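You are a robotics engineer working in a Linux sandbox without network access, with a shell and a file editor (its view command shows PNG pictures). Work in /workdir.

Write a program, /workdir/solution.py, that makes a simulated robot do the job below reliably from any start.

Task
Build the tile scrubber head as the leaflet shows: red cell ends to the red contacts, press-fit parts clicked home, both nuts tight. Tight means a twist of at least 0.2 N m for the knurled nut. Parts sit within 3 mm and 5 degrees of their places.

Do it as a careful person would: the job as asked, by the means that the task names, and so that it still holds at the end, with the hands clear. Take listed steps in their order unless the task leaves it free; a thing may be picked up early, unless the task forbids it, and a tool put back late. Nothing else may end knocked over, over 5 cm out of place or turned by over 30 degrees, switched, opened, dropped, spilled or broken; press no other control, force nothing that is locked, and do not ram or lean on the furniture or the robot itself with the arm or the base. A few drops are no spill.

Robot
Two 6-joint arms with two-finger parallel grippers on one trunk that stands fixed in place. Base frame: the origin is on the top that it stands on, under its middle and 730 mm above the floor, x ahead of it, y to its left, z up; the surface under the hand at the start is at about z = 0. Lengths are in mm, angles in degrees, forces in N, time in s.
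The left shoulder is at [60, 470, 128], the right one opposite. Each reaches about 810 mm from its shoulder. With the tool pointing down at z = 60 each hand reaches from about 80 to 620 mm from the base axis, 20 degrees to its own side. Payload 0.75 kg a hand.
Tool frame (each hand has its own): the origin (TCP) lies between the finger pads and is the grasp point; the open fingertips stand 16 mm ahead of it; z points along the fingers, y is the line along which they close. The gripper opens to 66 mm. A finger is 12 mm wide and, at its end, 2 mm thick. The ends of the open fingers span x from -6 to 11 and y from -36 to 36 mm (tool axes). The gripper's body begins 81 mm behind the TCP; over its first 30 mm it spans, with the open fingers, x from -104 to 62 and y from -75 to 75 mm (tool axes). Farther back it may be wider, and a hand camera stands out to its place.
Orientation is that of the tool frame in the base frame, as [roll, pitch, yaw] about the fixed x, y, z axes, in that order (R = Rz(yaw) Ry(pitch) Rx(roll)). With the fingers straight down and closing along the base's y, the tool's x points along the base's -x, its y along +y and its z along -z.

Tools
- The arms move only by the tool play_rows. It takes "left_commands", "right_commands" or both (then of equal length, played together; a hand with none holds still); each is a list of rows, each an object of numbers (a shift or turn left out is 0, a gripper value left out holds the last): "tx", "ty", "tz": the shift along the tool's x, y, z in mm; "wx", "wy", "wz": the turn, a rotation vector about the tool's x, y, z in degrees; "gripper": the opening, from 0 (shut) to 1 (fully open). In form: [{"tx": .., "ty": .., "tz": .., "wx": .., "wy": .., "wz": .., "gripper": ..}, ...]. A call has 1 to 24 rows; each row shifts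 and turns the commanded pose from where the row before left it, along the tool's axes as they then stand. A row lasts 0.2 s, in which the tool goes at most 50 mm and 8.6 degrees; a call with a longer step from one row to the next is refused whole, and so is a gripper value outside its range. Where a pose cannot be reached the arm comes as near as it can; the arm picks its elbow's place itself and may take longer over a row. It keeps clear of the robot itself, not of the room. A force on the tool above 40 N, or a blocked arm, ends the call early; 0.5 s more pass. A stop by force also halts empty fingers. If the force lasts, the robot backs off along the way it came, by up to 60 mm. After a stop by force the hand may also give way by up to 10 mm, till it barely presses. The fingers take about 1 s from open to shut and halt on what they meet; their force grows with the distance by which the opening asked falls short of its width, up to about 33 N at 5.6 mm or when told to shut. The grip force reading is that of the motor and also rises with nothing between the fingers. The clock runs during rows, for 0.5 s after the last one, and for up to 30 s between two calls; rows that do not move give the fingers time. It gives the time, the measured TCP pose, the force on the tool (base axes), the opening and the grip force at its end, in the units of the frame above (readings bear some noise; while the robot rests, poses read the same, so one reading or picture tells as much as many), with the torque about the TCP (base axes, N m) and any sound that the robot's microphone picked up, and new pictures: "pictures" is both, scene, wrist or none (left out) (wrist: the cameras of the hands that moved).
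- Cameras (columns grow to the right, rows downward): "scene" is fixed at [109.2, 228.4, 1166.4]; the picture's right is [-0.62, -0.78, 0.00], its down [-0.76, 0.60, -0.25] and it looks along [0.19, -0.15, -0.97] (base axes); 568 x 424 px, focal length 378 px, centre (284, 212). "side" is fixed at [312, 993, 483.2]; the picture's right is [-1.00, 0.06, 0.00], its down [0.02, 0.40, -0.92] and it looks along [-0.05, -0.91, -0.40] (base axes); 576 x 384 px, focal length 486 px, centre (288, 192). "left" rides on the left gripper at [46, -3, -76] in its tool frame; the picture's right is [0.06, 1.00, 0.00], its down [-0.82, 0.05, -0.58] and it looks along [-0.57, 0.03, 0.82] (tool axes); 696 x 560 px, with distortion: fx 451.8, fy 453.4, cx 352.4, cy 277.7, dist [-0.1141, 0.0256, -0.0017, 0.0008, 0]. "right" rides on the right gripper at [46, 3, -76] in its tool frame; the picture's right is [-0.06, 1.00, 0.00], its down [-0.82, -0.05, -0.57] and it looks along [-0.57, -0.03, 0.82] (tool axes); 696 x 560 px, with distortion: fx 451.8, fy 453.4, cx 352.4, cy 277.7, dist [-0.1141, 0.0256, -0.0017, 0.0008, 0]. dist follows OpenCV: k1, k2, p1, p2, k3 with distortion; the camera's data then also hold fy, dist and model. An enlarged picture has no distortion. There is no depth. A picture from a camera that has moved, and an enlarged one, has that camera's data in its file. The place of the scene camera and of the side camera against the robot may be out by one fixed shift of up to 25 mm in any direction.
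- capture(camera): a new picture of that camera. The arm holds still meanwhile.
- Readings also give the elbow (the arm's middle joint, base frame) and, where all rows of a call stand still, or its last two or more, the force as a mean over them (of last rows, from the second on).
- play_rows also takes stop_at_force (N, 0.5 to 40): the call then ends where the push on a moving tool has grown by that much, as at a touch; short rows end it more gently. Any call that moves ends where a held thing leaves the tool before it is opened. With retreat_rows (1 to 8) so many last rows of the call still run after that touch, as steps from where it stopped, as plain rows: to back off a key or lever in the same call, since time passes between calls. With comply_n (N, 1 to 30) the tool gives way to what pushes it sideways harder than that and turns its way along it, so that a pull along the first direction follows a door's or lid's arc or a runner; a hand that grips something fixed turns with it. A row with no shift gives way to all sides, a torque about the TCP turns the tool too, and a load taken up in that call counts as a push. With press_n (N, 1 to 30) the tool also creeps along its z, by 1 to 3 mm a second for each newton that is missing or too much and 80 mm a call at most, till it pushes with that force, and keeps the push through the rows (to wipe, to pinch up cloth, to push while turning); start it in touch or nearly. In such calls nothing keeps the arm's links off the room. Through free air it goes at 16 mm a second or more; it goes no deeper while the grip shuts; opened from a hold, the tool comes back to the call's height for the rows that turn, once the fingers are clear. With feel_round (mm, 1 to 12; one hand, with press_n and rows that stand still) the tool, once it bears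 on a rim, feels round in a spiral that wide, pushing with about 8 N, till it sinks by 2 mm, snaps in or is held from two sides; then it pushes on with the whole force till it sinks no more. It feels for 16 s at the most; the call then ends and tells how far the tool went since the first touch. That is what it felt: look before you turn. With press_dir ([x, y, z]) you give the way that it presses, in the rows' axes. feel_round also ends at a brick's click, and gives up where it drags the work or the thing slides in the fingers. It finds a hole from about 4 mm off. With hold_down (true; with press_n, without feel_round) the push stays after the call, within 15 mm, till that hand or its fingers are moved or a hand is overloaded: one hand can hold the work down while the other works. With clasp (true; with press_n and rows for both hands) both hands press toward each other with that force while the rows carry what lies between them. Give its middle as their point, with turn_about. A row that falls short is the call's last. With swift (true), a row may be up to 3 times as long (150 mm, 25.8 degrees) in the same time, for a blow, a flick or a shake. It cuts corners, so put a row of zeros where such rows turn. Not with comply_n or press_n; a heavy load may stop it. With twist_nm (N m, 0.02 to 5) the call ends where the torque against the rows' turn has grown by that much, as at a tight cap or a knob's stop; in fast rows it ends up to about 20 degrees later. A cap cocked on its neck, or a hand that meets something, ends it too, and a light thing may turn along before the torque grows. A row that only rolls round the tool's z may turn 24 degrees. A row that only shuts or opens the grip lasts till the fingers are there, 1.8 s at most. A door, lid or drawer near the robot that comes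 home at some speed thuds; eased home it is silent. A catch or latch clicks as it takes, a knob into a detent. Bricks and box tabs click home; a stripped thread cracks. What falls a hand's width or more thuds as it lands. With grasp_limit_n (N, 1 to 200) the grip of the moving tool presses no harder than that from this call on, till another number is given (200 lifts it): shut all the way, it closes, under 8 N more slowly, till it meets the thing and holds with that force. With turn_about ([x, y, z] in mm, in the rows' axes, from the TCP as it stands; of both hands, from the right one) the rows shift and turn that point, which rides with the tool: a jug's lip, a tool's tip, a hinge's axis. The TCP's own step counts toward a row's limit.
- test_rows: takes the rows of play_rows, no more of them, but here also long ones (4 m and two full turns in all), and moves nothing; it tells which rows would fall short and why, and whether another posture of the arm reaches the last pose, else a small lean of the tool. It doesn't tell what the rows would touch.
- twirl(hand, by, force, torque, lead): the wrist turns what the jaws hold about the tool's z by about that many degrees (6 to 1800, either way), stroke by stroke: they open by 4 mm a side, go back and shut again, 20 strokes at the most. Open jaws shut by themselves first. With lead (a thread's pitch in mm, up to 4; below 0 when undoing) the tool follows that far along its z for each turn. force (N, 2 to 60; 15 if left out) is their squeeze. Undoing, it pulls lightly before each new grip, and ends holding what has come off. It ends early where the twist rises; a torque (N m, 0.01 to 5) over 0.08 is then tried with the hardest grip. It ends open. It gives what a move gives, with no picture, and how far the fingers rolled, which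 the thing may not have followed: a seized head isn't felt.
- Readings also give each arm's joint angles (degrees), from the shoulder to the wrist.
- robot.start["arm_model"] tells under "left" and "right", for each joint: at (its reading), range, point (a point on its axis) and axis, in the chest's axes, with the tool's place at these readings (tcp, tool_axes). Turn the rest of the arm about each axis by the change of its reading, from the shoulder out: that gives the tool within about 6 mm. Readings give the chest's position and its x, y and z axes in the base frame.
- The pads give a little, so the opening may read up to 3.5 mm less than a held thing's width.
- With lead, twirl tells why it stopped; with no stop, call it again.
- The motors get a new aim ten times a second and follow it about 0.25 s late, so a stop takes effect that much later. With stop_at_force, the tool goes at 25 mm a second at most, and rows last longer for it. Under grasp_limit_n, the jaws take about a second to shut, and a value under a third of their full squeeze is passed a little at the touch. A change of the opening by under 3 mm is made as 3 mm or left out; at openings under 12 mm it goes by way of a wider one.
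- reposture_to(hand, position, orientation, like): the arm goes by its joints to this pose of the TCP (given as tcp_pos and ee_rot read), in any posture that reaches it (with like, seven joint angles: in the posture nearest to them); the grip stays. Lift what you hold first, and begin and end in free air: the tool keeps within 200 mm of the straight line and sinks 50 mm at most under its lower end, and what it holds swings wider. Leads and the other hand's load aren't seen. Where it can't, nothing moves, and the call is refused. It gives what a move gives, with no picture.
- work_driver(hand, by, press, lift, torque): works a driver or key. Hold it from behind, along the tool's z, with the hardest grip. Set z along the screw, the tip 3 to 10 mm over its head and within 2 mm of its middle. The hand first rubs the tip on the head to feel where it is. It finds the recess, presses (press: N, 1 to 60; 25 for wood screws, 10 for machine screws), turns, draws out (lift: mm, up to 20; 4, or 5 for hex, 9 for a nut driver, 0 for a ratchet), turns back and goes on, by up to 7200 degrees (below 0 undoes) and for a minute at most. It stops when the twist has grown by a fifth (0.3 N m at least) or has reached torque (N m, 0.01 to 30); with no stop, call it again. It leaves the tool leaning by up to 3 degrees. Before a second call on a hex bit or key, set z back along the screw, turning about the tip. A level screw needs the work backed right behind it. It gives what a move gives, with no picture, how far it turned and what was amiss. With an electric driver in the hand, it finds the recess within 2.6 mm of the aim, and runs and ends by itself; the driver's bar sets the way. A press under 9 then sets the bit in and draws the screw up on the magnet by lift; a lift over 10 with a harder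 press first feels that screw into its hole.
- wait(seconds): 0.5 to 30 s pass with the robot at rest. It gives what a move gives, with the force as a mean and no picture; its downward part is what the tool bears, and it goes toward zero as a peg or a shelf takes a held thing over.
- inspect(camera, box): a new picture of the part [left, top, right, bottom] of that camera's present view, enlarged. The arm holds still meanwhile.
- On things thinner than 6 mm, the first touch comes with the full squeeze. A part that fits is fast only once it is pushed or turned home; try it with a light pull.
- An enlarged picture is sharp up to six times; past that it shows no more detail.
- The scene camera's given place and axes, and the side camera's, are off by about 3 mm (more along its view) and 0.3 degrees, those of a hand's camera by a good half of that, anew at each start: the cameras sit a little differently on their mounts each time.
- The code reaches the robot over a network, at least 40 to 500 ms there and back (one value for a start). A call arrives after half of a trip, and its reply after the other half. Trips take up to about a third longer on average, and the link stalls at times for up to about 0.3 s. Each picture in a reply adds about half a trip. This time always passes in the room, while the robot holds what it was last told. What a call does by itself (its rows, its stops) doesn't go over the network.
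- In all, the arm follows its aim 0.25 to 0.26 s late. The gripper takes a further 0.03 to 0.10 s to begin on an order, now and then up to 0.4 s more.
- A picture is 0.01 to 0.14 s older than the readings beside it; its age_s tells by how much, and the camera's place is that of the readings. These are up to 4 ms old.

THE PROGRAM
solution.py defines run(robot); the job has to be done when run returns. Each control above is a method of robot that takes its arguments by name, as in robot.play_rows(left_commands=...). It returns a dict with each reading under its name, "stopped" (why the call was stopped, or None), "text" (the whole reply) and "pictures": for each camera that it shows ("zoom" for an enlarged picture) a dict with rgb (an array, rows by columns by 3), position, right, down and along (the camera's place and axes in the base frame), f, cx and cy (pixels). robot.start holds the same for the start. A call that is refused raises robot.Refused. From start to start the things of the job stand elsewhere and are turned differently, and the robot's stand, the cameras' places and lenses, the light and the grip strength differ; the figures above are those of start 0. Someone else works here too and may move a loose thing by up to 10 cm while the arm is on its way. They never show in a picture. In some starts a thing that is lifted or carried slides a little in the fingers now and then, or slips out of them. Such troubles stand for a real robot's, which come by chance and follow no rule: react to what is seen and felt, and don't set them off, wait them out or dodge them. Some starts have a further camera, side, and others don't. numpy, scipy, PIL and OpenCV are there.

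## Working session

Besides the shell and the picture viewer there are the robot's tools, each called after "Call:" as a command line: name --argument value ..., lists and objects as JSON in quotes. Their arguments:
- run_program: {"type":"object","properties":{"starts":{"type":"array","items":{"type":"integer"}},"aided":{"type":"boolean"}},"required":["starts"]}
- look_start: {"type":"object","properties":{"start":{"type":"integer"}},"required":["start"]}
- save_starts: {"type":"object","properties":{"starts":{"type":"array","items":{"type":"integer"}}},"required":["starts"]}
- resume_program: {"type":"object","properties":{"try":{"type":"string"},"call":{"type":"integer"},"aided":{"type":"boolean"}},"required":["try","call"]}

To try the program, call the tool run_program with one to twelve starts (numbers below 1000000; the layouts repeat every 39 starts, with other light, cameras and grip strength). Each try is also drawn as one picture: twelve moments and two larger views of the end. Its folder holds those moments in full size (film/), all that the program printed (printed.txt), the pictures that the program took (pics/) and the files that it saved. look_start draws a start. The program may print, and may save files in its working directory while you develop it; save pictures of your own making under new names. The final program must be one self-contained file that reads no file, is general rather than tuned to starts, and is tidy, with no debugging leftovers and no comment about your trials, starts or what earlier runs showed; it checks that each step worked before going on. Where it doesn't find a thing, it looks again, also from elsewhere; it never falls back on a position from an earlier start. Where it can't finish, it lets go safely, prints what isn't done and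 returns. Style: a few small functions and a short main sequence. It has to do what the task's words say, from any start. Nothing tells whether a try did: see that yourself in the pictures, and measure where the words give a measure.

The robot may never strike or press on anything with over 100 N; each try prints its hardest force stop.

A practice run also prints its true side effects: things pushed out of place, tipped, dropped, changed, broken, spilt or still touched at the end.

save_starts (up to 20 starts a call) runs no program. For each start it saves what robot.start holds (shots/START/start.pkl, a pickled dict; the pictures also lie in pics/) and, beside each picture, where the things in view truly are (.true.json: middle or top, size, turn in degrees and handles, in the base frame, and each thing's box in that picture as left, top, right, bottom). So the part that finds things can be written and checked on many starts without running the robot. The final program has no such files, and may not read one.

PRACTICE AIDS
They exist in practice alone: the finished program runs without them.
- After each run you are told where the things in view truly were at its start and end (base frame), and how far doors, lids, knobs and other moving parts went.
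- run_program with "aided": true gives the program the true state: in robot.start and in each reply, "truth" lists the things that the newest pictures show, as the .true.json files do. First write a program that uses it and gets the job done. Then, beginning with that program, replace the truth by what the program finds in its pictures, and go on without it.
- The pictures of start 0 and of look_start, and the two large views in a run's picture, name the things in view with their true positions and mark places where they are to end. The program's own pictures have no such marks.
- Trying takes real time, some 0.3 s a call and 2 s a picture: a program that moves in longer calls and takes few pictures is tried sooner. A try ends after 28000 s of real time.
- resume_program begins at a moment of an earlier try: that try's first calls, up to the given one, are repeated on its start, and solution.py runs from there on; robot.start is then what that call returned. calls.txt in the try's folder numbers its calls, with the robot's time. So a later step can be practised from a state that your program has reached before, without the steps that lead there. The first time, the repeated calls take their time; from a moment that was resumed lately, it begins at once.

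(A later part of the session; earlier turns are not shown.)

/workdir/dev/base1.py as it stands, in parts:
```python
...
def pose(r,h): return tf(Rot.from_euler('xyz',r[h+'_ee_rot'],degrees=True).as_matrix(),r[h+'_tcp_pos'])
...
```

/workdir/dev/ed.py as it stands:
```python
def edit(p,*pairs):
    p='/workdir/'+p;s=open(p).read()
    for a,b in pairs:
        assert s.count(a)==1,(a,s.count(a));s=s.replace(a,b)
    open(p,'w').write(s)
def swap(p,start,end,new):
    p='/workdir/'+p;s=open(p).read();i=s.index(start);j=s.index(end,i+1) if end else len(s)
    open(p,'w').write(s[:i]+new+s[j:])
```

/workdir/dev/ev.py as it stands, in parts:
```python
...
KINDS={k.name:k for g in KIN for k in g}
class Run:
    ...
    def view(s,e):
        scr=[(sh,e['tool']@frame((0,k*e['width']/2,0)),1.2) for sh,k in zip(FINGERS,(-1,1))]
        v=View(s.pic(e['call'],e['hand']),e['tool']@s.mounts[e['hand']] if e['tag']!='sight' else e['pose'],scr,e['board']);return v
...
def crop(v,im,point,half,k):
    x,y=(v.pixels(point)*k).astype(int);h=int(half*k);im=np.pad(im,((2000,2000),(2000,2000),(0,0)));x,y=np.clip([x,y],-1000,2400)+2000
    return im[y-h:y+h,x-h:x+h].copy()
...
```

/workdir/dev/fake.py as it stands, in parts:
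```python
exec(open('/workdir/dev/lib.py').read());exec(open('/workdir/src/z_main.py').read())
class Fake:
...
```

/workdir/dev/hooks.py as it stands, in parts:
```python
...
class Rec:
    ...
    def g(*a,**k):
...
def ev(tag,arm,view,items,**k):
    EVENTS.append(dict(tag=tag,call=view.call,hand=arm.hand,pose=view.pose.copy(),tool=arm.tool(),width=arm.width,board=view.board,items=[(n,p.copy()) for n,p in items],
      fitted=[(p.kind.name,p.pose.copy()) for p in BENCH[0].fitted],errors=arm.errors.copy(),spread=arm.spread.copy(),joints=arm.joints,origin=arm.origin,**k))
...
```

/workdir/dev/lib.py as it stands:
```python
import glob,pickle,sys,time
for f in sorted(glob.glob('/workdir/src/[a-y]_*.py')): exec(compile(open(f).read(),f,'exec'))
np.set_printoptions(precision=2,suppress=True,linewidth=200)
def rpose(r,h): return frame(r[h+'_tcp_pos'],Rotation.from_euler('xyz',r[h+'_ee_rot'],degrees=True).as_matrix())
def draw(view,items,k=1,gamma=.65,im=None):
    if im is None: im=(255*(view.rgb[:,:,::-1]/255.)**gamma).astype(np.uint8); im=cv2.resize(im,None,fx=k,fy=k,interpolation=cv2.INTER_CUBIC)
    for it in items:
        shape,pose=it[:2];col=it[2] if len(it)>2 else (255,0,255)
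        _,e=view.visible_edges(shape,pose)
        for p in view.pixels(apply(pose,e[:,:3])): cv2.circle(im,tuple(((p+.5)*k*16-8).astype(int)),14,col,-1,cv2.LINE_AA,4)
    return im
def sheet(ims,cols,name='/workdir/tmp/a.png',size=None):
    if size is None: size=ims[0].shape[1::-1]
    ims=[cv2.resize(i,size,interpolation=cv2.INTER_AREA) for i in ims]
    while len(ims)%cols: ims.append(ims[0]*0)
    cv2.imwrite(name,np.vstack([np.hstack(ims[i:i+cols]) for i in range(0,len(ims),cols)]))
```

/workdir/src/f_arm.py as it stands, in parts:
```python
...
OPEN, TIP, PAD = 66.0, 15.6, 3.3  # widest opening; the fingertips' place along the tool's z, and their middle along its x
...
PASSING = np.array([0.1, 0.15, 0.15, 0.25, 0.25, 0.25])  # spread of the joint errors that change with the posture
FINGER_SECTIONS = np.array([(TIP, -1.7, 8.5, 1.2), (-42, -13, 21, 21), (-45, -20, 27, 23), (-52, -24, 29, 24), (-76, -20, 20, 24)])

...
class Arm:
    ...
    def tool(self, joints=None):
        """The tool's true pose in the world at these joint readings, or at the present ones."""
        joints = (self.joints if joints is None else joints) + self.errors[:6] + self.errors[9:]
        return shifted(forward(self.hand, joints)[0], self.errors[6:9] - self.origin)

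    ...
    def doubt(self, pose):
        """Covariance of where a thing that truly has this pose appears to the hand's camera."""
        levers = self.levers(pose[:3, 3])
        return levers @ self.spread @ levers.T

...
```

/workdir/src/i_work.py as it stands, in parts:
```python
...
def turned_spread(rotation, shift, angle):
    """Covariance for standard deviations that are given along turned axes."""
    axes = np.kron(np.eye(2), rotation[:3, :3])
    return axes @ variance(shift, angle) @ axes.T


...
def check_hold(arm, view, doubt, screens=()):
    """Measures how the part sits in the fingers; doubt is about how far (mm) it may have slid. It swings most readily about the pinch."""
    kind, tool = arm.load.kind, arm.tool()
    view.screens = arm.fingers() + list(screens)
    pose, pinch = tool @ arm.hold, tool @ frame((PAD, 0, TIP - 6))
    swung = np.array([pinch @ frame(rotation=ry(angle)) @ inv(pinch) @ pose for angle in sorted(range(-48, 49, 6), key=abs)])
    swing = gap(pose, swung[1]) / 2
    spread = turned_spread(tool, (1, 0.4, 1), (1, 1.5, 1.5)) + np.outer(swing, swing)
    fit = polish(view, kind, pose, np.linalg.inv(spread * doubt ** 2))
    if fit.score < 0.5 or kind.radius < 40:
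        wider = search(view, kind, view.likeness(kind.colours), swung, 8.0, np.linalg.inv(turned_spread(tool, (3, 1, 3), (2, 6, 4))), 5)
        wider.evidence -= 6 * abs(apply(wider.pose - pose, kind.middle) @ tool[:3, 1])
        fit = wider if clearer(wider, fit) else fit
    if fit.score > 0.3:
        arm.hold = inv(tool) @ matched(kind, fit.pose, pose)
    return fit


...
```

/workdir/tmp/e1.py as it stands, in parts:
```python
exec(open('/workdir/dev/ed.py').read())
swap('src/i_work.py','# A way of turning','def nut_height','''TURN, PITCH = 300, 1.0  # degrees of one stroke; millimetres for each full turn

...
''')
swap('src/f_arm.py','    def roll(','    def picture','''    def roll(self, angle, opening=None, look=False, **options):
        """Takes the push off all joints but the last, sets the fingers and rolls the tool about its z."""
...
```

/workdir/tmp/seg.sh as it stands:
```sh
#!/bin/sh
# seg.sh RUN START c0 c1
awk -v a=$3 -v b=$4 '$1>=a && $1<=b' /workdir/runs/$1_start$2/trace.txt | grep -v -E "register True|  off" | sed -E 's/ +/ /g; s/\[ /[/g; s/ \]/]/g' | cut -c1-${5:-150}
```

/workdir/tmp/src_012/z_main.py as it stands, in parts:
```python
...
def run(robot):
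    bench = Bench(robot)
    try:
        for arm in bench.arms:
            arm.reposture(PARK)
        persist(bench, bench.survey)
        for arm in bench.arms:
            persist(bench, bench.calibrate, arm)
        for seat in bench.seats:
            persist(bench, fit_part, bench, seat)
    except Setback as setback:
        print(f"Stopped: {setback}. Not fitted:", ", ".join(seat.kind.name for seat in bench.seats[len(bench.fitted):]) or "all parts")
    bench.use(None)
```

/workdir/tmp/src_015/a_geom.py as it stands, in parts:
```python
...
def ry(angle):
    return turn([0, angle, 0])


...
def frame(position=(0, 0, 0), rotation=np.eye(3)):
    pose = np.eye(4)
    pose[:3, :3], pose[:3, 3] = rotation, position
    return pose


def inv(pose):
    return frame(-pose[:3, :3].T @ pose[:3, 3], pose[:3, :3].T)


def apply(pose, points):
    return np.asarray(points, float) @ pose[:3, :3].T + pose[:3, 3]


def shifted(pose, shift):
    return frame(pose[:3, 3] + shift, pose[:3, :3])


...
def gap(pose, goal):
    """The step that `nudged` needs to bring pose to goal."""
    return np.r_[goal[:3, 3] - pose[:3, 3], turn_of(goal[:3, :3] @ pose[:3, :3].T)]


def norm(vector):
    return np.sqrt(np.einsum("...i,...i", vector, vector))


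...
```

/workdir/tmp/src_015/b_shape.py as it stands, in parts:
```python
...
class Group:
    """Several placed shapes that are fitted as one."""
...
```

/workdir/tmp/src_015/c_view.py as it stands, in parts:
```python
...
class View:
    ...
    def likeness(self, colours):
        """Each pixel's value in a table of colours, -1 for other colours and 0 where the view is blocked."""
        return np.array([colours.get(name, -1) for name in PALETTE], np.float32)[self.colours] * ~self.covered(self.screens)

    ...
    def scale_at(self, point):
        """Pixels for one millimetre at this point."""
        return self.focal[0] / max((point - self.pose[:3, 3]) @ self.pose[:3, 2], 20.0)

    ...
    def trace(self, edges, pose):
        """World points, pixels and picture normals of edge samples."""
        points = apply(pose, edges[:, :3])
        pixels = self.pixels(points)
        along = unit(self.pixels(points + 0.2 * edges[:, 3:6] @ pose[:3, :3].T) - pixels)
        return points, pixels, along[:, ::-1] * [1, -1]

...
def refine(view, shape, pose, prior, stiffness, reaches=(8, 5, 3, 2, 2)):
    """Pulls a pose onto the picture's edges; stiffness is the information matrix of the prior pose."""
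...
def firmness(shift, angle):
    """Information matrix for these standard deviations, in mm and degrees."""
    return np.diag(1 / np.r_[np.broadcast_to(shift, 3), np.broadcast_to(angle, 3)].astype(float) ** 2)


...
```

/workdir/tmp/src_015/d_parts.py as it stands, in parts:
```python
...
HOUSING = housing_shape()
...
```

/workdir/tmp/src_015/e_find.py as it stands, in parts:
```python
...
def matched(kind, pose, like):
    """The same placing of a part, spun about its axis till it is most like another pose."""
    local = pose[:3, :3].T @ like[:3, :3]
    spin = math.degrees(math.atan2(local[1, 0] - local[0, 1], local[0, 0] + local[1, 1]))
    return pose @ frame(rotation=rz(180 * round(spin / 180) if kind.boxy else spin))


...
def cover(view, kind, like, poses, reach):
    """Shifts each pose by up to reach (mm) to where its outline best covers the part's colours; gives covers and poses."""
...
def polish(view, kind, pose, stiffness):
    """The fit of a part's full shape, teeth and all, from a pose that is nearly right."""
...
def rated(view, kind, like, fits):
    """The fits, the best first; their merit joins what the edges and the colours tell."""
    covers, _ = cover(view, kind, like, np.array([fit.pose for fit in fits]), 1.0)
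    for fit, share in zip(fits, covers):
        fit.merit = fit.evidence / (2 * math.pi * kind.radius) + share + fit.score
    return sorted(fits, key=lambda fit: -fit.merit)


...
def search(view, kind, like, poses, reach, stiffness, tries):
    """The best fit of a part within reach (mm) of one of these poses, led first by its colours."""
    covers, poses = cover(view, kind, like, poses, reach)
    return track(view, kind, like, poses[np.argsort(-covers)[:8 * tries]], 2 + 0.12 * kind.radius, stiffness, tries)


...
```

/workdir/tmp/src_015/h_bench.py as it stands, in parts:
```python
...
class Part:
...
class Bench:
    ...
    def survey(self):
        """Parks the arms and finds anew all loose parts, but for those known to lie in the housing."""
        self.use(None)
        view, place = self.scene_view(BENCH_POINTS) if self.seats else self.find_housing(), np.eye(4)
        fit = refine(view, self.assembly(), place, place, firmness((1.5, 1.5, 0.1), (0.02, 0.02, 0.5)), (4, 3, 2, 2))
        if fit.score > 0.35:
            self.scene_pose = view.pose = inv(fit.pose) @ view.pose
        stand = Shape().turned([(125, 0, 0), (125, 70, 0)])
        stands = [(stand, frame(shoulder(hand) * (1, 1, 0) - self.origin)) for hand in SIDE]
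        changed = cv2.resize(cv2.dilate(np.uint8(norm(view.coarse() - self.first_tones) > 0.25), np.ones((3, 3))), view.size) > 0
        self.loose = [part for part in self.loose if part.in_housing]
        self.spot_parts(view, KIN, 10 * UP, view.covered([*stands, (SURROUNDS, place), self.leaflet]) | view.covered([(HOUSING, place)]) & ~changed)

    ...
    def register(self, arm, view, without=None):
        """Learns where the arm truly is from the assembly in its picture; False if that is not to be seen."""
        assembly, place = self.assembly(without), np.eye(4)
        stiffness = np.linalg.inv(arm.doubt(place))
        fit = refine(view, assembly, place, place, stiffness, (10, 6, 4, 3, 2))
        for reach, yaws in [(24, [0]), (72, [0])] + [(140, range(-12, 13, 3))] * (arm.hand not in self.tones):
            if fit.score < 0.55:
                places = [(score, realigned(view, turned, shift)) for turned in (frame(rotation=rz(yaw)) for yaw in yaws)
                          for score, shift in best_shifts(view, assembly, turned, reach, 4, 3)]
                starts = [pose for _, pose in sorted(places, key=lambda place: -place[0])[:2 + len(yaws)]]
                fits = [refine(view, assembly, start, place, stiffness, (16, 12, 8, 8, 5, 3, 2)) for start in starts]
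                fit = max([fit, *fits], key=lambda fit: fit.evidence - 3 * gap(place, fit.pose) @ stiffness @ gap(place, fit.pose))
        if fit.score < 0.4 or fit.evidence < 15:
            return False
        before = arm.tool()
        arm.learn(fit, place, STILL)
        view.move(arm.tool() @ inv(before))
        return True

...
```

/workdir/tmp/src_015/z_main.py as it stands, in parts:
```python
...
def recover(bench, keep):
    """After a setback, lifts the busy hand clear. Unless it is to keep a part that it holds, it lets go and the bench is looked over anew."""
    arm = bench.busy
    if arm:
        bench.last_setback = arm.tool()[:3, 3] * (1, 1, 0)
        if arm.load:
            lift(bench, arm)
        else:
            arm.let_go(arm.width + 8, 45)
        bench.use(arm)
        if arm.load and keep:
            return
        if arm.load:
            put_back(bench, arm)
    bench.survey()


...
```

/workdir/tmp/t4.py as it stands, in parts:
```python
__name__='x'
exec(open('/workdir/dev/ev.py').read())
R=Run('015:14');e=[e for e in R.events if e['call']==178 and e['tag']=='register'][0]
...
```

```bash
cd /workdir && python3 - <<'E'
exec(open('/workdir/dev/ed.py').read())
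edit('src/f_arm.py',("""FINGER_SECTIONS = np""","""JOLT = np.r_[0.4, np.zeros(5), 3, 3, np.zeros(7)]  # how much of either is added when the work may have been pushed aside
FINGER_SECTIONS = np"""))
edit('src/z_main.py',("""    arm = bench.busy
    if arm:
        bench.last""","""    for arm in bench.arms:
        arm.spread = arm.spread + np.diag(JOLT ** 2)
    arm = bench.busy
    if arm:
        bench.last"""))
edit('src/h_bench.py',("""        stiffness = np.linalg.inv(arm.doubt(place))
        fit = refine(view, assembly, place, place, stiffness, (10, 6, 4, 3, 2))
""","""        stiffness, unsure = np.linalg.inv(arm.doubt(place)), np.trace(arm.doubt(place)[:2, :2]) > 16
        fit = refine(view, assembly, place, place, stiffness, (10, 6, 4, 3, 2))
"""),("""            if fit.score < 0.55:
                places""","""            if fit.score < 0.55 or unsure and reach == 24:
                places"""),
("firmness((1.5, 1.5, 0.1), (0.02, 0.02, 0.5)), (4, 3, 2, 2))","firmness((2.5, 2.5, 0.1), (0.02, 0.02, 0.5)), (8, 6, 4, 3, 2, 2))"))
E
cat > tmp/t5.py <<'E'
__name__='x'
exec(open('/workdir/dev/ev.py').read())
R=Run('015:13')
for c in (46,48):
    e=[e for e in R.events if e['call']==c and e['tag']=='hold'][0]
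    v=R.view(e);kind=KINDS[e['items'][0][0]];tool=e['tool'];pose=e['prior']
    pinch=tool@frame((PAD,0,TIP-6));like=v.likeness(kind.colours)
    swung = np.array([pinch @ frame(rotation=ry(angle)) @ inv(pinch) @ pose for angle in sorted(range(-48, 49, 6), key=abs)])
    swing = gap(pose, swung[1]) / 2
    spread = turned_spread(tool, (1, 0.4, 1), (1, 1.5, 1.5)) + np.outer(swing, swing)
    fit = polish(v, kind, pose, np.linalg.inv(spread * 1.5 ** 2))
    wider = search(v, kind, like, swung, 8.0, np.linalg.inv(turned_spread(tool, (3, 1, 3), (2, 6, 4))), 5)
    cov=cover(v,kind,like,np.array([fit.pose,wider.pose]),1.0)[0]
    for f,k in zip((fit,wider),cov): print(c,'s%.2f e%.1f cover %.3f'%(f.score,f.evidence,k),gap(inv(tool)@pose,inv(tool)@matched(kind,f.pose,pose)))
    if c==46:
        ims=[crop(v,draw(v,[(kind.shape,p)],k=3),apply(pose,kind.middle),110,3) for p in (pose,fit.pose,wider.pose)]
        ims.append(crop(v,cv2.resize(np.uint8(127+127*like)[...,None].repeat(3,2),None,fx=3,fy=3),apply(pose,kind.middle),110,3))
sheet(ims,4,size=(450,450))
E
python3 tmp/t5.py; tmp/seg.sh 015 13 40 48 170
```

```text
46 s0.42 e10.4 cover 0.245 [-0.28 -0.13  0.78 -0.48  0.5  -0.12]
46 s0.88 e28.5 cover 0.235 [ 4.49 -0.37  5.41 -0.14 17.07  0.31]
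48 s0.83 e26.7 cover 0.271 [ 1.52  0.18 -2.42  0.23  0.4  -0.3 ]
48 s0.83 e26.0 cover 0.271 [ 1.53  0.33 -2.47 -0.12  0.39 -0.4 ]
 41 140.1 sight fuse True T m1.65 s0.72 tilt 90 [-210.2 -30.8 -9.8] moved [1.8 -0.8 0.3] turned -0 arm [0.3 -1.6 -3.1 -0.8 -0.2 0.]
 41 140.1 grip right w20 tooltilt 52 q [103. 18. 129. -79. 48. 139.]
 42 143.7 sight fuse True m1.54 s0.73 tilt 90 [-212.3 -31.6 -9.9] moved [-2.1 -0.8 -0.1] turned 0 arm [-0.2 -1.1 -1.7 -0.4 -0. 0.1]
 43 145.4 fingers 30 -> 30.0 tip [-213.2 -33.1 0.1]
 45 148.4 fingers 0 -> 18.9 tip [-215.4 -33.4 -10.9]
 46 150.9 let go None w18.9
 46 150.9 hold s0.88 e26 slid [4.5 -0.4 5.4 -0.1 17.1 0.3] at [-199.6 -25.5 4.8] ax [-46.3 -29.] F [0.8 -2.2 -8.7] w18.9
 46 150.9 flipped e18 
 46 150.9 place SEAT tooltilt 20 q [63. 47. 47. -17. 76. -113.]
 48 159.8 hold s0.82 e26 slid [1.3 0.1 -1.7 0.4 0.5 -0.3] at [46.6 78.6 47.6] ax [-0.9 -1.1] F [-14.3 -26.3 -4.7] w18.9
```

View /workdir/tmp/a.png

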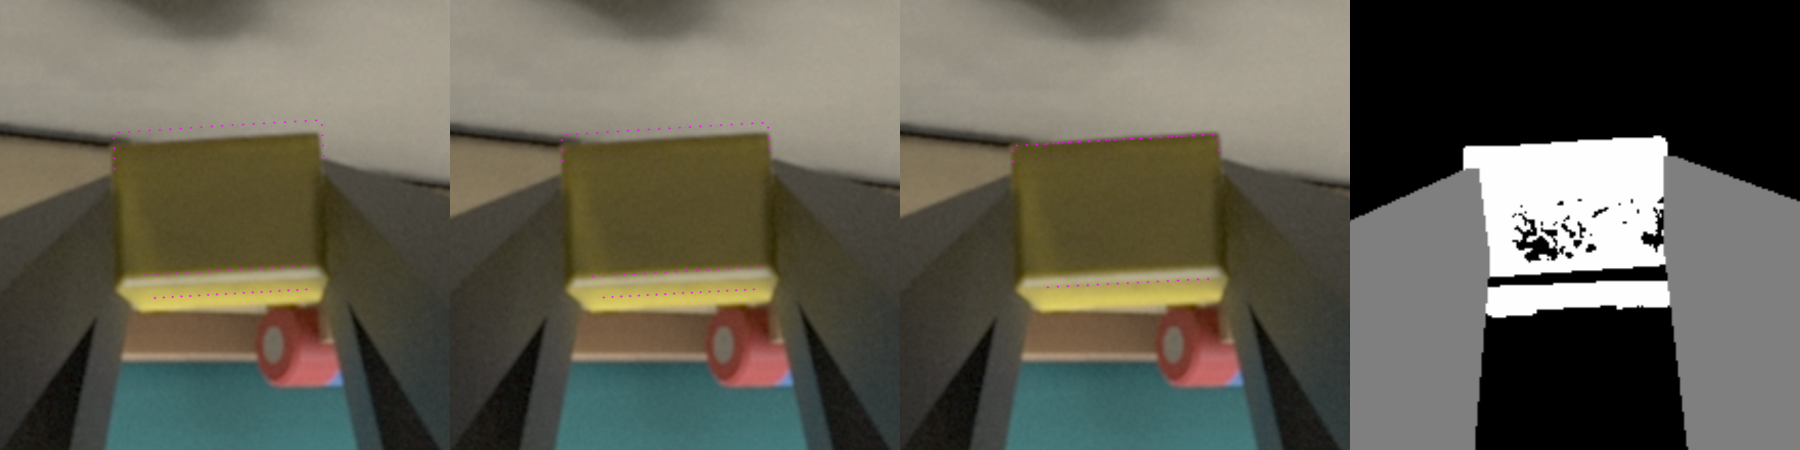

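```bash
cd /workdir && cat >> tmp/t5.py <<'E'
e=[e for e in R.events if e['call']==46 and e['tag']=='hold'][0]
v=R.view(e);tool=e['tool'];pose=e['prior'];like=v.likeness(kind.colours);ims=[]
for dx in (-3,-2,-1,0,1,2,3):
    p=shifted(pose,dx*v.pose[:3,1])
    f=polish(v,kind,p,np.linalg.inv(turned_spread(tool, (3, 1, 3), (2, 6, 4))));f=rated(v,kind,like,[f])[0]
    print(dx,'s%.2f e%.1f m%.2f'%(f.score,f.evidence,f.merit),gap(inv(tool)@pose,inv(tool)@matched(kind,f.pose,pose)))
    if dx>=0: ims.append(crop(v,draw(v,[(kind.shape,f.pose)],k=3),apply(pose,kind.middle),110,3))
sheet(ims,4,size=(450,450))
E
python3 tmp/t5.py | tail -7
```

```text
-3 s0.28 e3.8 m0.43 [ 1.24 -0.08  1.8  -0.48 -2.51 -0.23]
-2 s0.32 e5.5 m0.51 [ 1.72 -0.12  2.31 -0.46  0.93 -0.21]
-1 s0.56 e19.1 m0.95 [ 1.17 -0.15  2.11 -0.52  4.61  0.01]
0 s0.43 e10.9 m0.77 [-0.36 -0.15  0.94 -0.44  0.5  -0.1 ]
1 s0.79 e32.4 m1.32 [-1.63 -0.16 -0.86 -0.61 -1.47  0.03]
2 s0.48 e12.7 m0.84 [-1.38 -0.21 -0.04 -0.57  1.96  0.15]
3 s0.44 e6.4 m0.74 [ 0.47 -0.08 -2.01  0.06  6.28  0.71]
```

View /workdir/tmp/a.png

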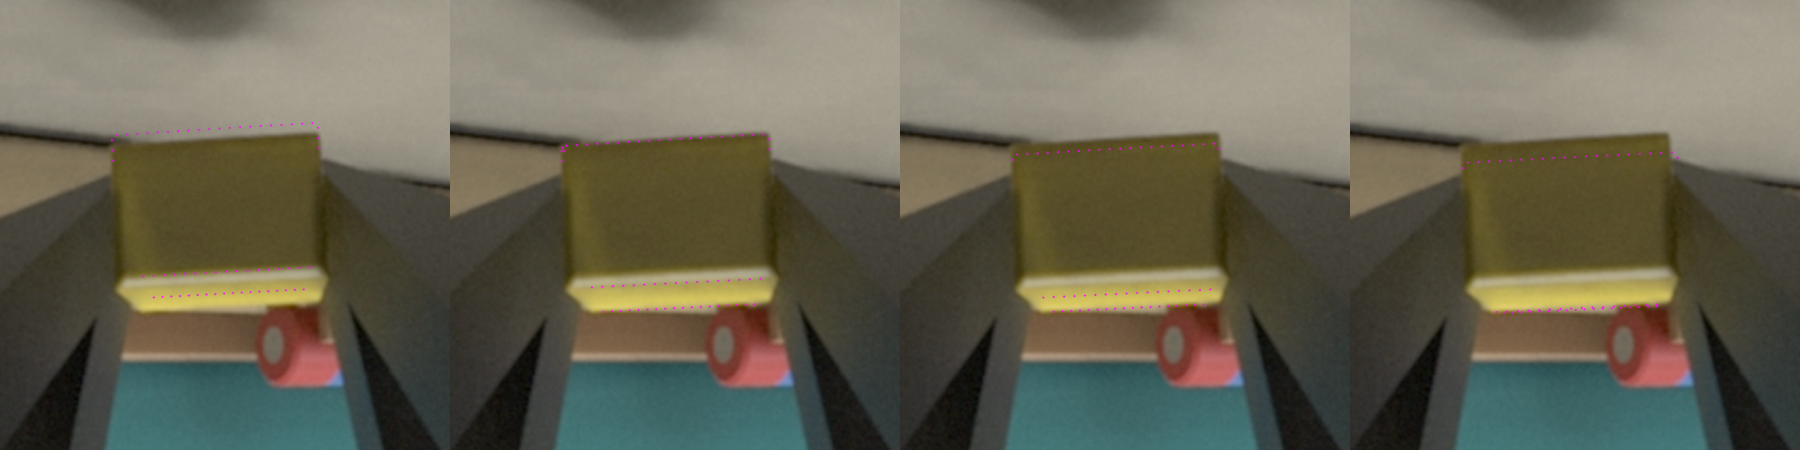

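```bash
cd /workdir && python3 - <<'E'
exec(open('/workdir/dev/ed.py').read())
edit('src/i_work.py',("""    fit = polish(view, kind, pose, np.linalg.inv(spread * doubt ** 2))
    if fit.score""","""    starts = [shifted(pose, aside * view.pose[:3, 1]) for aside in (0, -1.1, 1.1, -2.2, 2.2) if abs(aside) < 1.6 * doubt]
    fit = max((polish(view, kind, start, np.linalg.inv(spread * doubt ** 2)) for start in starts),
              key=lambda fit: fit.evidence - 0.5 * norm(gap(pose, fit.pose)[:3]))
    if fit.score"""))
E
cat > tmp/t6.py <<'E'
__name__='x'
exec(open('/workdir/dev/ev.py').read())
class A: pass
out=[];n=0;t0=time.process_time()
for name in sys.argv[1:]:
    R=Run(name);last=None
    for e in R.events:
        if e['tag']!='hold': continue
        kind=KINDS[e['items'][0][0]];first=kind is not last;last=kind
        if not first and e['call']%4: continue
        v=R.view(e);a=A();a.load=Part(kind,None);a.tool=lambda:e['tool'];a.hold=inv(e['tool'])@e['prior'];scr=list(v.screens);a.fingers=lambda:list(scr)
        asm=[(Group([(HOUSING,np.eye(4))]+[(KINDS[k].core,p) for k,p in e['fitted']]),np.eye(4),-.3)] if not first else []
        f=check_hold(a,v,1.5 if first else .7,asm);old=e['items'][0][1];P=e['tool']@a.hold;g=gap(old,matched(kind,P,old));n+=1
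        if norm(g[:3])>1 or norm(g[3:])>3:
            print(name,e['call'],kind.name,first,'s%.2f->%.2f'%(e['score'],f.score),g.round(1));m=apply(P,kind.middle)
            im=crop(v,draw(v,[(kind.shape,old,(0,0,255)),(kind.shape,P,(0,255,0))],k=2),m,min(280,1.5*kind.radius*v.scale_at(m)),2);im=cv2.resize(im,(360,360),interpolation=cv2.INTER_AREA);cv2.putText(im,'%s:%d'%(name,e['call']),(4,14),0,.5,(255,255,255));out.append(im)
print(n,len(out),'cpu each %.2f'%((time.process_time()-t0)/n))
if out: sheet(out[:15],5)
E
timeout 550 python3 tmp/t6.py 015:13 015:3 015:1 015:7 015:15 014:11 014:12 014:19 | tail -30 | cut -c1-150
```

```text
015:13 100 fuse False s0.88->0.79 [ -1.   -1.2   8.7  10.3 -15.4  -0.9]
015:13 160 fuse False s0.87->0.80 [ -1.2  -0.6   9.   10.1 -16.2   0.2]
015:13 204 control module False s0.61->0.68 [-0.6  0.  -1.   0.1  1.7  0. ]
015:13 240 motor False s0.45->0.50 [ 1.4 -0.8  0.2 -1.9 -3.6  0. ]
015:3 31 fuse True s0.42->0.35 [ 0.5 -0.4  1.5 -2.8  0.  -2.7]
015:3 32 fuse False s0.31->0.39 [ 0.5 -0.1 -1.3  2.4 -0.8  2.5]
015:3 40 fuse False s0.63->0.64 [ 0.5  0.  -4.6  0.1  0.8 -0.1]
015:3 60 fuse False s0.67->0.61 [ 0.1 -1.2 -0.  -2.4 -0.1 -0.5]
015:3 172 motor False s0.55->0.65 [-1.   0.2 -1.  -0.   0.7 -0. ]
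015:3 200 motor False s0.75->0.78 [-1.4  0.8  0.3  0.   0.1  0.2]
015:3 204 motor False s0.61->0.72 [ 1.5 -0.4 -2.4 -0.2 -1.8  0. ]
015:1 113 motor True s0.64->0.60 [-1.4  1.   1.7  0.9  1.4 -0. ]
015:1 116 motor False s0.57->0.52 [ 1.7 -0.5  0.1 -0.8 -1.7  0. ]
015:1 144 cell False s0.61->0.67 [ 0.2  0.3  2.1  1.9  0.  -0.2]
015:1 172 pinion False s0.62->0.62 [ 0.3 -0.3  0.1 -2.4 -3.  -0. ]
014:11 533 brush lock True s0.64->0.62 [ 0.   0.2 -1.1  1.9  0.8 -0. ]
014:12 194 pinion True s0.66->0.59 [ 0.  -0.3  0.5 -2.  -3.4  0. ]
014:19 44 fuse False s0.61->0.67 [-0.  -1.1 -0.3 -0.4  0.2 -0. ]
014:19 452 brush lock False s0.64->0.68 [-0.2  0.1  1.1  1.3  1.5 -0. ]
014:19 464 brush lock False s0.59->0.60 [ 0.2  0.  -0.4  0.3  3.  -0. ]
216 20 cpu each 0.29
```

View /workdir/tmp/a.png

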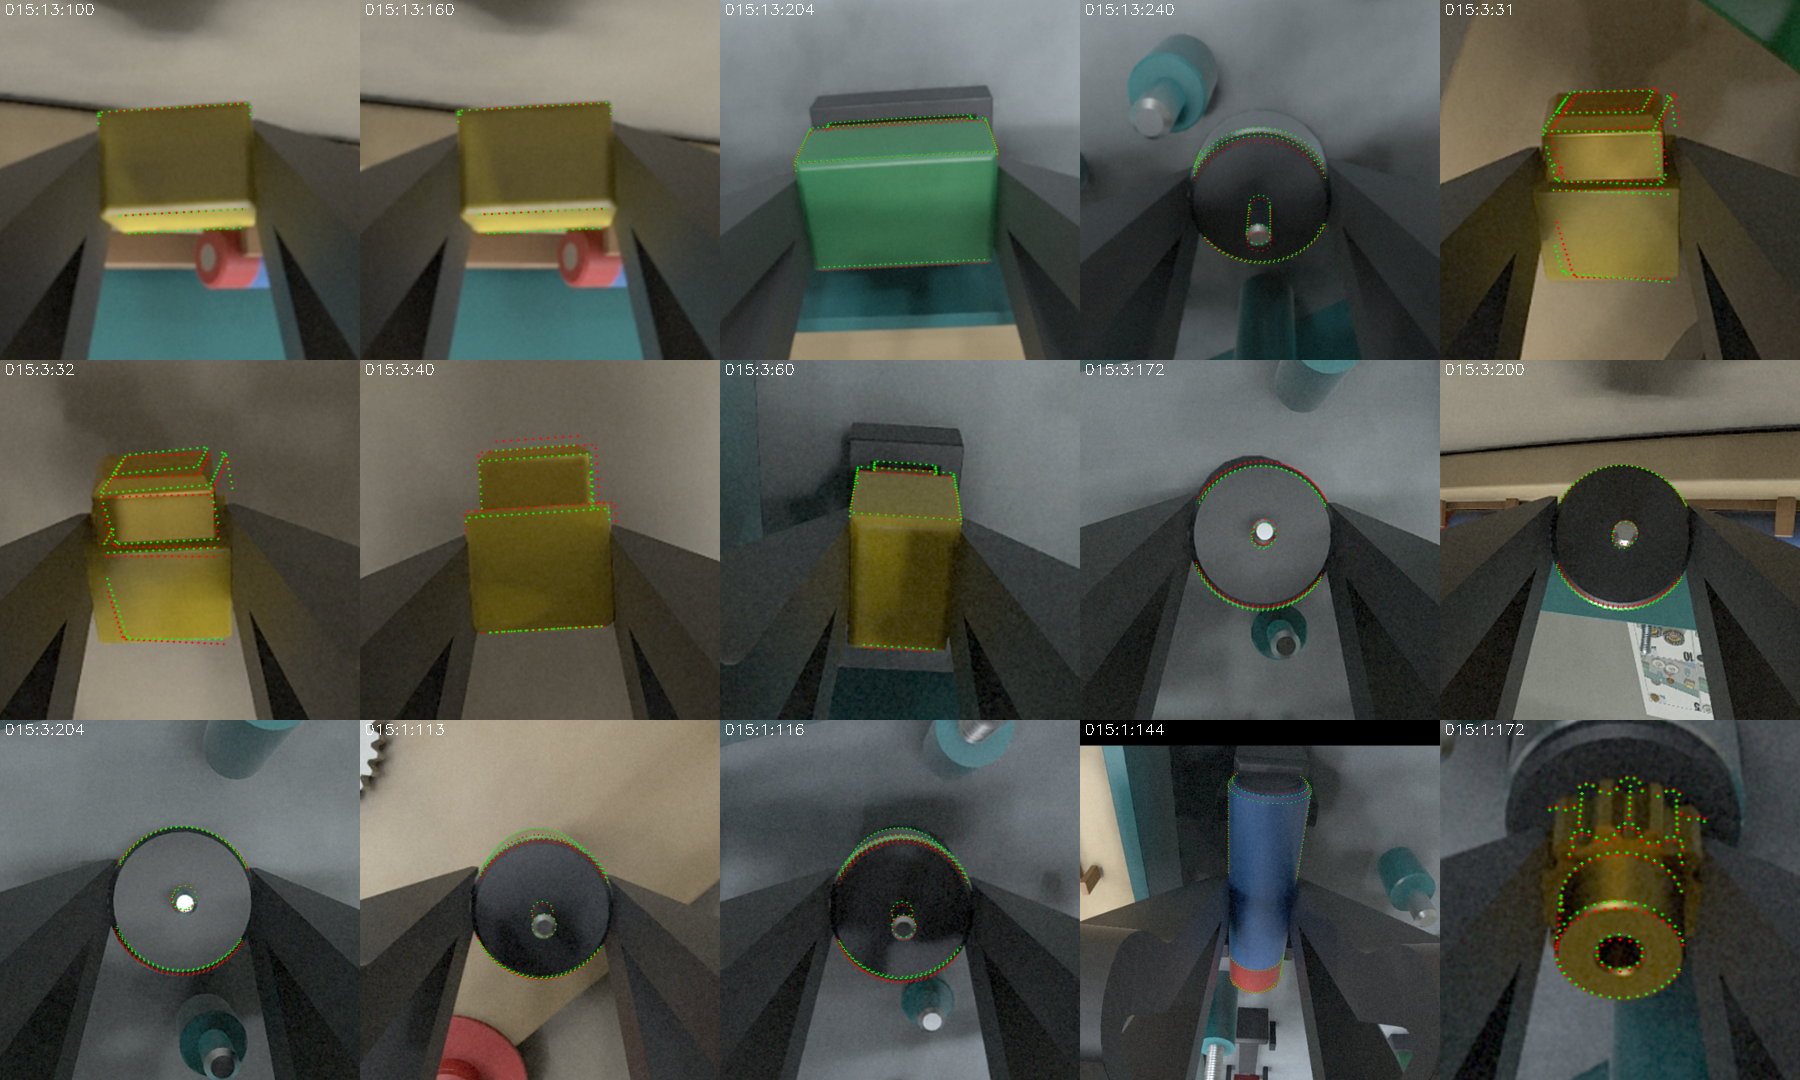

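```bash
cd /workdir && tmp/seg.sh 015 3 24 104 140 | grep -v -E "stroke|fingers|flipped" | head -75
```

```text
 25 75.8 PART 0 fuse cpu 29
 26 81.5 sight fuse True T m1.80 s0.61 tilt 90 [133.7 -19.8 6.8] moved [-1.2 3.7 -0.1] turned 0 arm [-0.3 0.2 0.7 0. 0.1 -0.]
 26 81.5 grip right w20 tooltilt 21 q [42. 56. 38. 6. 67. -80.]
 27 87.8 sight fuse True m1.65 s0.62 tilt 90 [133.6 -20.8 7.] moved [-0.1 -1.1 0.1] turned -0 arm [0.1 -0.3 -0.8 -0.1 -0.1 0.]
 31 93.8 let go None w18.9
 31 93.8 hold s0.42 e18 slid [-2.9 -0.1 1.6 3.2 -3.3 -5.2] at [140.2 -29. 20.7] ax [-37.5 43.3] F [-6.5 -5.7 -2.3] w18.9
 31 93.8 place STAGE tilt 90 tooltilt 17 q [80. 20. 105. -20. 52. 13.]
 32 98.6 hold s0.31 e11 slid [0.3 0. -0.4 0. 3.5 0.6] at [-212.4 -72.6 2.3] ax [1.6 57.2] F [0.9 2.6 5.6] w18.9
 34 103.5 let go 33 w32.8
 35 107.2 sight fuse True T m1.31 s0.72 tilt 90 [-209.6 -61.5 -9.9] moved [2.4 -1.5 0.2] turned -0 arm [-0.7 -0.4 -3.3 -0.1 0.1 0.]
 35 107.2 grip right w20 tooltilt 30 q [74. 48. 60. -3. 104. -6.]
 36 110.5 sight fuse True m1.26 s0.59 tilt 90 [-209.8 -62.1 -9.7] moved [-0.3 -0.5 0.2] turned -0 arm [-0.4 -1. -4.1 -0.3 0. 0.]
 40 116.4 let go None w18.9
 40 116.4 hold s0.63 e26 slid [0.5 0.4 -1.5 0.3 -0.9 0.2] at [-212.2 -73.4 17.2] ax [7.9 56.7] F [0. -0.1 -7.5] w18.9
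 40 116.4 place STAGE tilt 0 tooltilt 59 q [94. 21. 126. -92. 53. 144.]
 42 123.6 hold s0.62 e24 slid [0.3 0.1 -1.1 0.2 -0.3 0.] at [-214. -58.2 -2.9] ax [0.1 -0.5] F [-1.5 0.7 4.3] w18.9
 44 128.8 let go 33 w32.8
 47 142.1 sight fuse True T m1.47 s0.74 tilt 0 [-205.4 -55.6 -4.] moved [6.6 4.4 0.] turned 0 arm [0.1 0.4 -1. 0.1 -0.1 -0.]
 47 142.1 grip left w14 tooltilt 0 q [75. 44. 60. 0. 77. 14.]
 48 145.2 sight fuse True m1.44 s0.70 tilt 0 [-205.3 -55.9 -4.] moved [0.1 -0.3 -0.1] turned -0 arm [0.2 0. 0.6 -0. -0. -0.]
 55 156.8 let go None w12.8
 55 156.8 hold s0.65 e24 slid [-0.6 0.2 -0.1 0.1 -1.3 -0.4] at [-205.3 -56.1 3.1] ax [-0.4 0.7] F [-0.9 1.5 -6.4] w12.8
 55 156.8 place SEAT tooltilt 1 q [45. 41. 58. 1. 81. 134.]
 57 164.3 hold s0.67 e23 slid [0.6 -0. 0.5 -0.1 0.3 0.1] at [46.4 75.1 52.] ax [-0.9 1.6] F [-4.5 3.9 1.7] w12.8
 58 166.2 hold s0.62 e21 slid [-0.1 0. 0.1 -0.1 -0.1 0.1] at [45.9 77.5 43.4] ax [-0.3 0.4] F [-1.6 1.5 2.6] w12.8
 59 168.6 hold s0.63 e23 slid [-0.1 -0. 0.3 0. 0.1 -0.2] at [44.9 77.7 41.7] ax [-0.4 0.1] F [1.3 -1. 3.4] w12.8
 59 168.6 lined up h 5.3
 60 171.3 dip 13.3 push 2 went [-0.4 0.5 -6.5] F [-6.2 5. 8.5]
 60 171.3 hold s0.67 e25 slid [-0.1 -0. 0.3 -0. 0.1 0.2] at [44. 78.4 35.] ax [0.3 -0.3] F [-6.2 5. 8.5] w12.8
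 61 173.4 hold s0.69 e23 slid [0.2 0. 0.1 0.4 0.4 -0.9] at [44. 78. 33.9] ax [-0.5 0.7] F [12.1 -11.7 9.1] w12.8
 62 176.5 let go 20 w19.8
 62 176.5 UNSEEN s0.31 e5 [0.1 -0.8 9.7 0.6 0.2 0.8]
 62 176.5 SETBACK in insert the part did not stay in its seat
 63 180.4 let go 28 w27.8
 76 191.4 survey origin [396.8 1.5 17.] missing [] inside ['fuse'] scene moved [0. -0. -0. 0. -0. -0.]
 76 191.4 PART 0 fuse cpu 57
 78 219.8 overlook [44. 78. 36.5] 190 left
 78 219.8 UNSEEN s0.19 e-4 [1.2 0.9 9.8 -2.1 2.2 -0.7]
 79 225.3 sight fuse True T m0.78 s0.63 tilt 1 [46.8 88.7 60.2] moved [3. 10.5 13.3] turned 0 arm [-0.1 -0.6 0.4 -0.1 -0. -0.1]
 79 225.3 grip left w14 tooltilt 8 q [42. 34. 67. 4. 74. 139.]
 80 229.4 sight fuse True m0.80 s0.52 tilt 5 [48. 92.4 53.8] moved [1.2 3.7 -6.4] turned 4 arm [0.1 0.1 0.3 0. -0. 0.1]
 84 237.0 let go 8 w8.0
 97 247.6 survey origin [396.8 1.5 17.] missing [] inside ['fuse'] scene moved [0. 0. -0. 0. -0. 0.]
 97 247.6 PART 0 fuse cpu 80
 99 275.8 overlook [44. 78. 36.5] 190 left
 99 275.8 UNSEEN s0.20 e-5 [1.7 1.8 -0.2 -0.3 -0.3 -0.8]
 100 278.9 sight fuse True T m0.70 s0.56 tilt 112 [47.2 98.3 44.2] moved [-0.9 5.9 -9.5] turned 107 arm [-0. -0. 0.2 -0.1 -0.1 0.]
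 100 278.9 grip left w14 tooltilt 14 q [40. 31. 76. 10. 64. -47.]
 101 284.6 sight fuse False m0.27 s0.34 tilt 112 [47.2 98.3 44.2] moved [0. 0. 0.] turned 0 arm [-0. 0.3 0. -0. -0.1 0.2]
 101 284.6 SETBACK in pick the part has moved
 101 284.6 GAVE UP
 102 288.1 let go 44 w43.5
```

```bash
cd /workdir && python3 dev/ev.py 015:3:26,27,61,62,78,79,80,100,101,137 2>&1 | tail -3; tmp/seg.sh 015 3 125 212 140 | grep -v -E "stroke|fingers|flipped|survey" | head -70
```

```text
    e=E[-1];v=R.view(e);items=[(KINDS[n].shape,p) for n,p in e['items']]
      ~^^^^
IndexError: list index out of range
 125 338.3 hold s0.80 e59 slid [-0. 0. 0. -0.1 -0.1 -0.] at [44.2 -53.5 43.6] ax [-0.8 -0.8] F [-1.5 -2.6 3.6] w32.8
 125 338.3 lined up h 7.1
 126 341.3 dip 15.1 push 2 went [-0.6 -0.7 -8.8] F [-3.4 -3.7 10.5]
 126 341.3 hold s0.77 e56 slid [-0. -0. 0.1 0. -0. -0.1] at [44.1 -54.5 34.8] ax [-0.3 -0.1] F [-3.4 -3.7 10.5] w32.8
 127 343.3 hold s0.78 e56 slid [-0. -0. -0. -0.1 -0.1 0.] at [44.1 -55. 32.1] ax [-0.1 -0.1] F [-6.4 -9.6 9.3] w32.8
 128 346.5 let go 40 w39.8
 128 346.5 SEEN s0.80 e81 [0.2 -0. 5. 0.2 -0.3 -0.2]
 128 346.5 TAMP
 131 355.8 dip 9.2 push 2 went [0.2 -0. -7.] F [-5.8 -5.9 5.5]
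 132 356.9 dip 1.0 push 9 went [0.1 -0.5 0.3] F [-5.7 -6.8 8.7]
 133 358.0 dip 1.0 push 15 went [-1.2 -2.3 -2.8] F [-2.8 -3.6 13.5]
 134 359.0 dip 1.0 push 21 went [-0.1 0.4 -1.1] F [-12.1 -11.1 13.8]
 135 360.1 dip 1.0 push 27 went [-0.2 0.1 -0.1] F [-1.2 -1.3 21.2]
 136 361.3 dip 1.0 push 15 went [-0. 0.1 -0.1] F [-10.8 -11.5 10.8]
 137 362.5 STOPPED stopped in row 3 (right hand): the force on the tool passed its limit at 40 N (the reading
 137 362.5 HEARD snap
 137 362.5 SETBACK in dip stopped in row 3 (right hand): the force on the tool passed its limit at 40 N (the reading
 138 365.2 let go None w0.0
 138 365.2 PART 2 motor cpu 106
 143 381.3 sight motor True T m1.33 s0.53 tilt 90 [147.9 329.6 13.9] moved [1.6 -2. -0.1] turned 0 arm [0.5 0.1 1.1 -0. -0.1 0.]
 143 381.3 grip left w28 tooltilt 45 q [6. 21. 112. 73. 26. -99.]
 144 387.1 sight motor True m1.43 s0.55 tilt 90 [147.5 329.8 14.1] moved [-0.4 0.2 0.2] turned -0 arm [-0.1 -0.1 -0.5 -0. 0. -0.]
 148 393.4 let go None w26.6
 148 393.4 hold s0.63 e78 slid [-0. 0.1 0.3 0.1 -0.3 0.1] at [163.6 314.7 32.2] ax [-42.5 38.4] F [1.4 -1.1 -9.] w26.6
 148 393.4 place STAGE tilt 0 tooltilt 45 q [88. 43. 76. -32. 96. -41.]
 150 400.8 hold s0.05 e-40 slid [0. 0. 0. 0. 0. 0.] at [-213.1 59.8 -7.] ax [0.3 0.] F [0. 16.5 1.] w26.4
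 152 405.8 let go 40 w40.3
 154 411.2 sight motor True T m1.41 s0.56 tilt 90 [-227.8 51.8 -3.] moved [-15.8 -8.2 -8.5] turned 90 arm [0.1 0.2 -0.2 0.1 -0. -0.]
 154 411.2 grip left w28 tooltilt 0 q [74. 22. 100. -0. 59. 119.]
 155 417.4 sight motor True m1.07 s0.38 tilt 90 [-229. 52.2 -2.9] moved [-1.1 0.4 0.] turned 0 arm [-0.4 0.1 -1.3 0.1 0.2 0.1]
 159 423.6 let go None w26.6
 159 423.6 hold s0.45 e41 slid [0.1 -0.1 -0.5 0. -0.5 0.] at [-213.9 69.9 18.7] ax [-40. -41.] F [1. -0.3 -9.1] w26.6
 159 423.6 place STAGE tilt 90 tooltilt 0 q [72. 24. 97. -0. 60. 41.]
 160 427.9 hold s0.45 e45 slid [-0.1 0.2 0. 0. -0.2 -0.1] at [-192.2 49.3 9.1] ax [-49.6 28.7] F [-2.3 7.4 2.1] w26.6
 162 433.3 let go 41 w40.6
 164 439.1 sight motor True T m1.49 s0.59 tilt 90 [-208. 65. -3.] moved [4. 5. -0.] turned 0 arm [-0.2 0.3 -0.4 0.1 0.1 -0.]
 164 439.1 grip left w28 tooltilt 60 q [96. 21. 130. -95. 54. 146.]
 165 442.1 sight motor True m1.46 s0.61 tilt 90 [-210.2 66.9 -2.8] moved [-2.2 1.9 0.2] turned -0 arm [-0.1 0.7 -1.5 0.2 0.1 0.]
 169 448.1 let go None w26.6
 169 448.1 hold s0.73 e49 slid [-0.9 0.1 0.8 0.2 -0.1 0.1] at [-189. 55.5 20.3] ax [-49.8 28.3] F [-0.5 -0.7 -9.7] w26.6
 169 448.1 place SEAT tooltilt 30 q [58. 33. 78. -27. 50. -123.]
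 171 456.2 register False [0. 0. 0. 0. 0. 0.]
 171 456.2 hold s0.60 e36 slid [0.5 0. 0.1 -0.1 0.8 -0.1] at [28. 18.2 36.2] ax [-1. 1.2] F [-6.2 9.7 0.9] w26.6
 172 459.3 register False [0. 0. 0. 0. 0. 0.]
 172 459.3 hold s0.55 e33 slid [-0. 0. 0.2 -0. 0.1 -0.] at [28.1 17.1 32.6] ax [-0.9 1.3] F [-0.3 -0.5 7.3] w26.6
 172 459.3 lined up h 5.4
 173 462.6 dip 13.4 push 2 went [1. -0.6 -0.5] F [-3.5 4.7 14.2]
 173 462.6 register False [0. 0. 0. 0. 0. 0.]
 173 462.6 hold s0.62 e39 slid [0.6 0.1 0.3 -0.2 0.9 -0.1] at [29.9 16.3 32.2] ax [-2.1 1.6] F [-3.5 4.7 14.2] w26.6
 174 467.3 wiggle
 174 467.3 register False [0. 0. 0. 0. 0. 0.]
 174 467.3 hold s0.70 e44 slid [-0.2 0.2 0.3 -0.3 -0.5 -0.2] at [30.6 16.5 31.1] ax [-0.5 1.3] F [-6. 14.4 8.6] w26.6
 175 470.1 let go None w26.6
 176 471.9 register False [0. 0. 0. 0. 0. 0.]
 176 471.9 hold s0.70 e45 slid [-0. 0.1 -0. -0.2 -0. -0.1] at [29. 20.1 35.5] ax [-0.3 0.9] F [10.9 -12.8 -2.9] w26.6
 177 474.6 register False [0. 0. 0. 0. 0. 0.]
 177 474.6 hold s0.69 e43 slid [0. -0. 0. 0. 0.1 0.] at [29. 19.6 32.8] ax [-0.6 0.7] F [-2.3 7.6 3.] w26.6
 178 477.4 register False [0. 0. 0. 0. 0. 0.]
 178 477.4 hold s0.70 e45 slid [-0.1 0.1 -0. -0.1 -0.1 -0.1] at [28.9 17.8 31.7] ax [-0.6 1.] F [2.2 -0.7 4.7] w26.6
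 179 480.4 register False [0. 0. 0. 0. 0. 0.]
 179 480.4 hold s0.70 e43 slid [0. 0.1 0.1 -0.1 0.1 -0.] at [28.7 17.6 31.2] ax [-1. 1.1] F [3.8 0.3 3.6] w26.6
 180 483.3 register False [0. 0. 0. 0. 0. 0.]
 180 483.3 hold s0.70 e45 slid [0. 0. -0. 0. 0. 0.] at [28.1 18. 31.3] ax [-0.8 1.] F [-0.7 2.5 3.2] w26.6
 180 483.3 lined up h 4.1
 181 486.6 dip 12.1 push 2 went [0.2 -0.5 -0.4] F [-3.7 5.6 11.9]
 181 486.6 register False [0. 0. 0. 0. 0. 0.]
 181 486.6 hold s0.69 e42 slid [0. -0. 0. 0. -0. 0.] at [28.4 17.6 30.9] ax [-0.9 0.9] F [-3.7 5.6 11.9] w26.6
 182 491.2 wiggle
 182 491.2 register False [0. 0. 0. 0. 0. 0.]
 182 491.2 hold s0.66 e42 slid [-0.3 0. 0.3 -0.1 -0.8 -0.] at [29.6 17.1 29.9] ax [-0.1 1.] F [-6.2 13.3 7.9] w26.6
```

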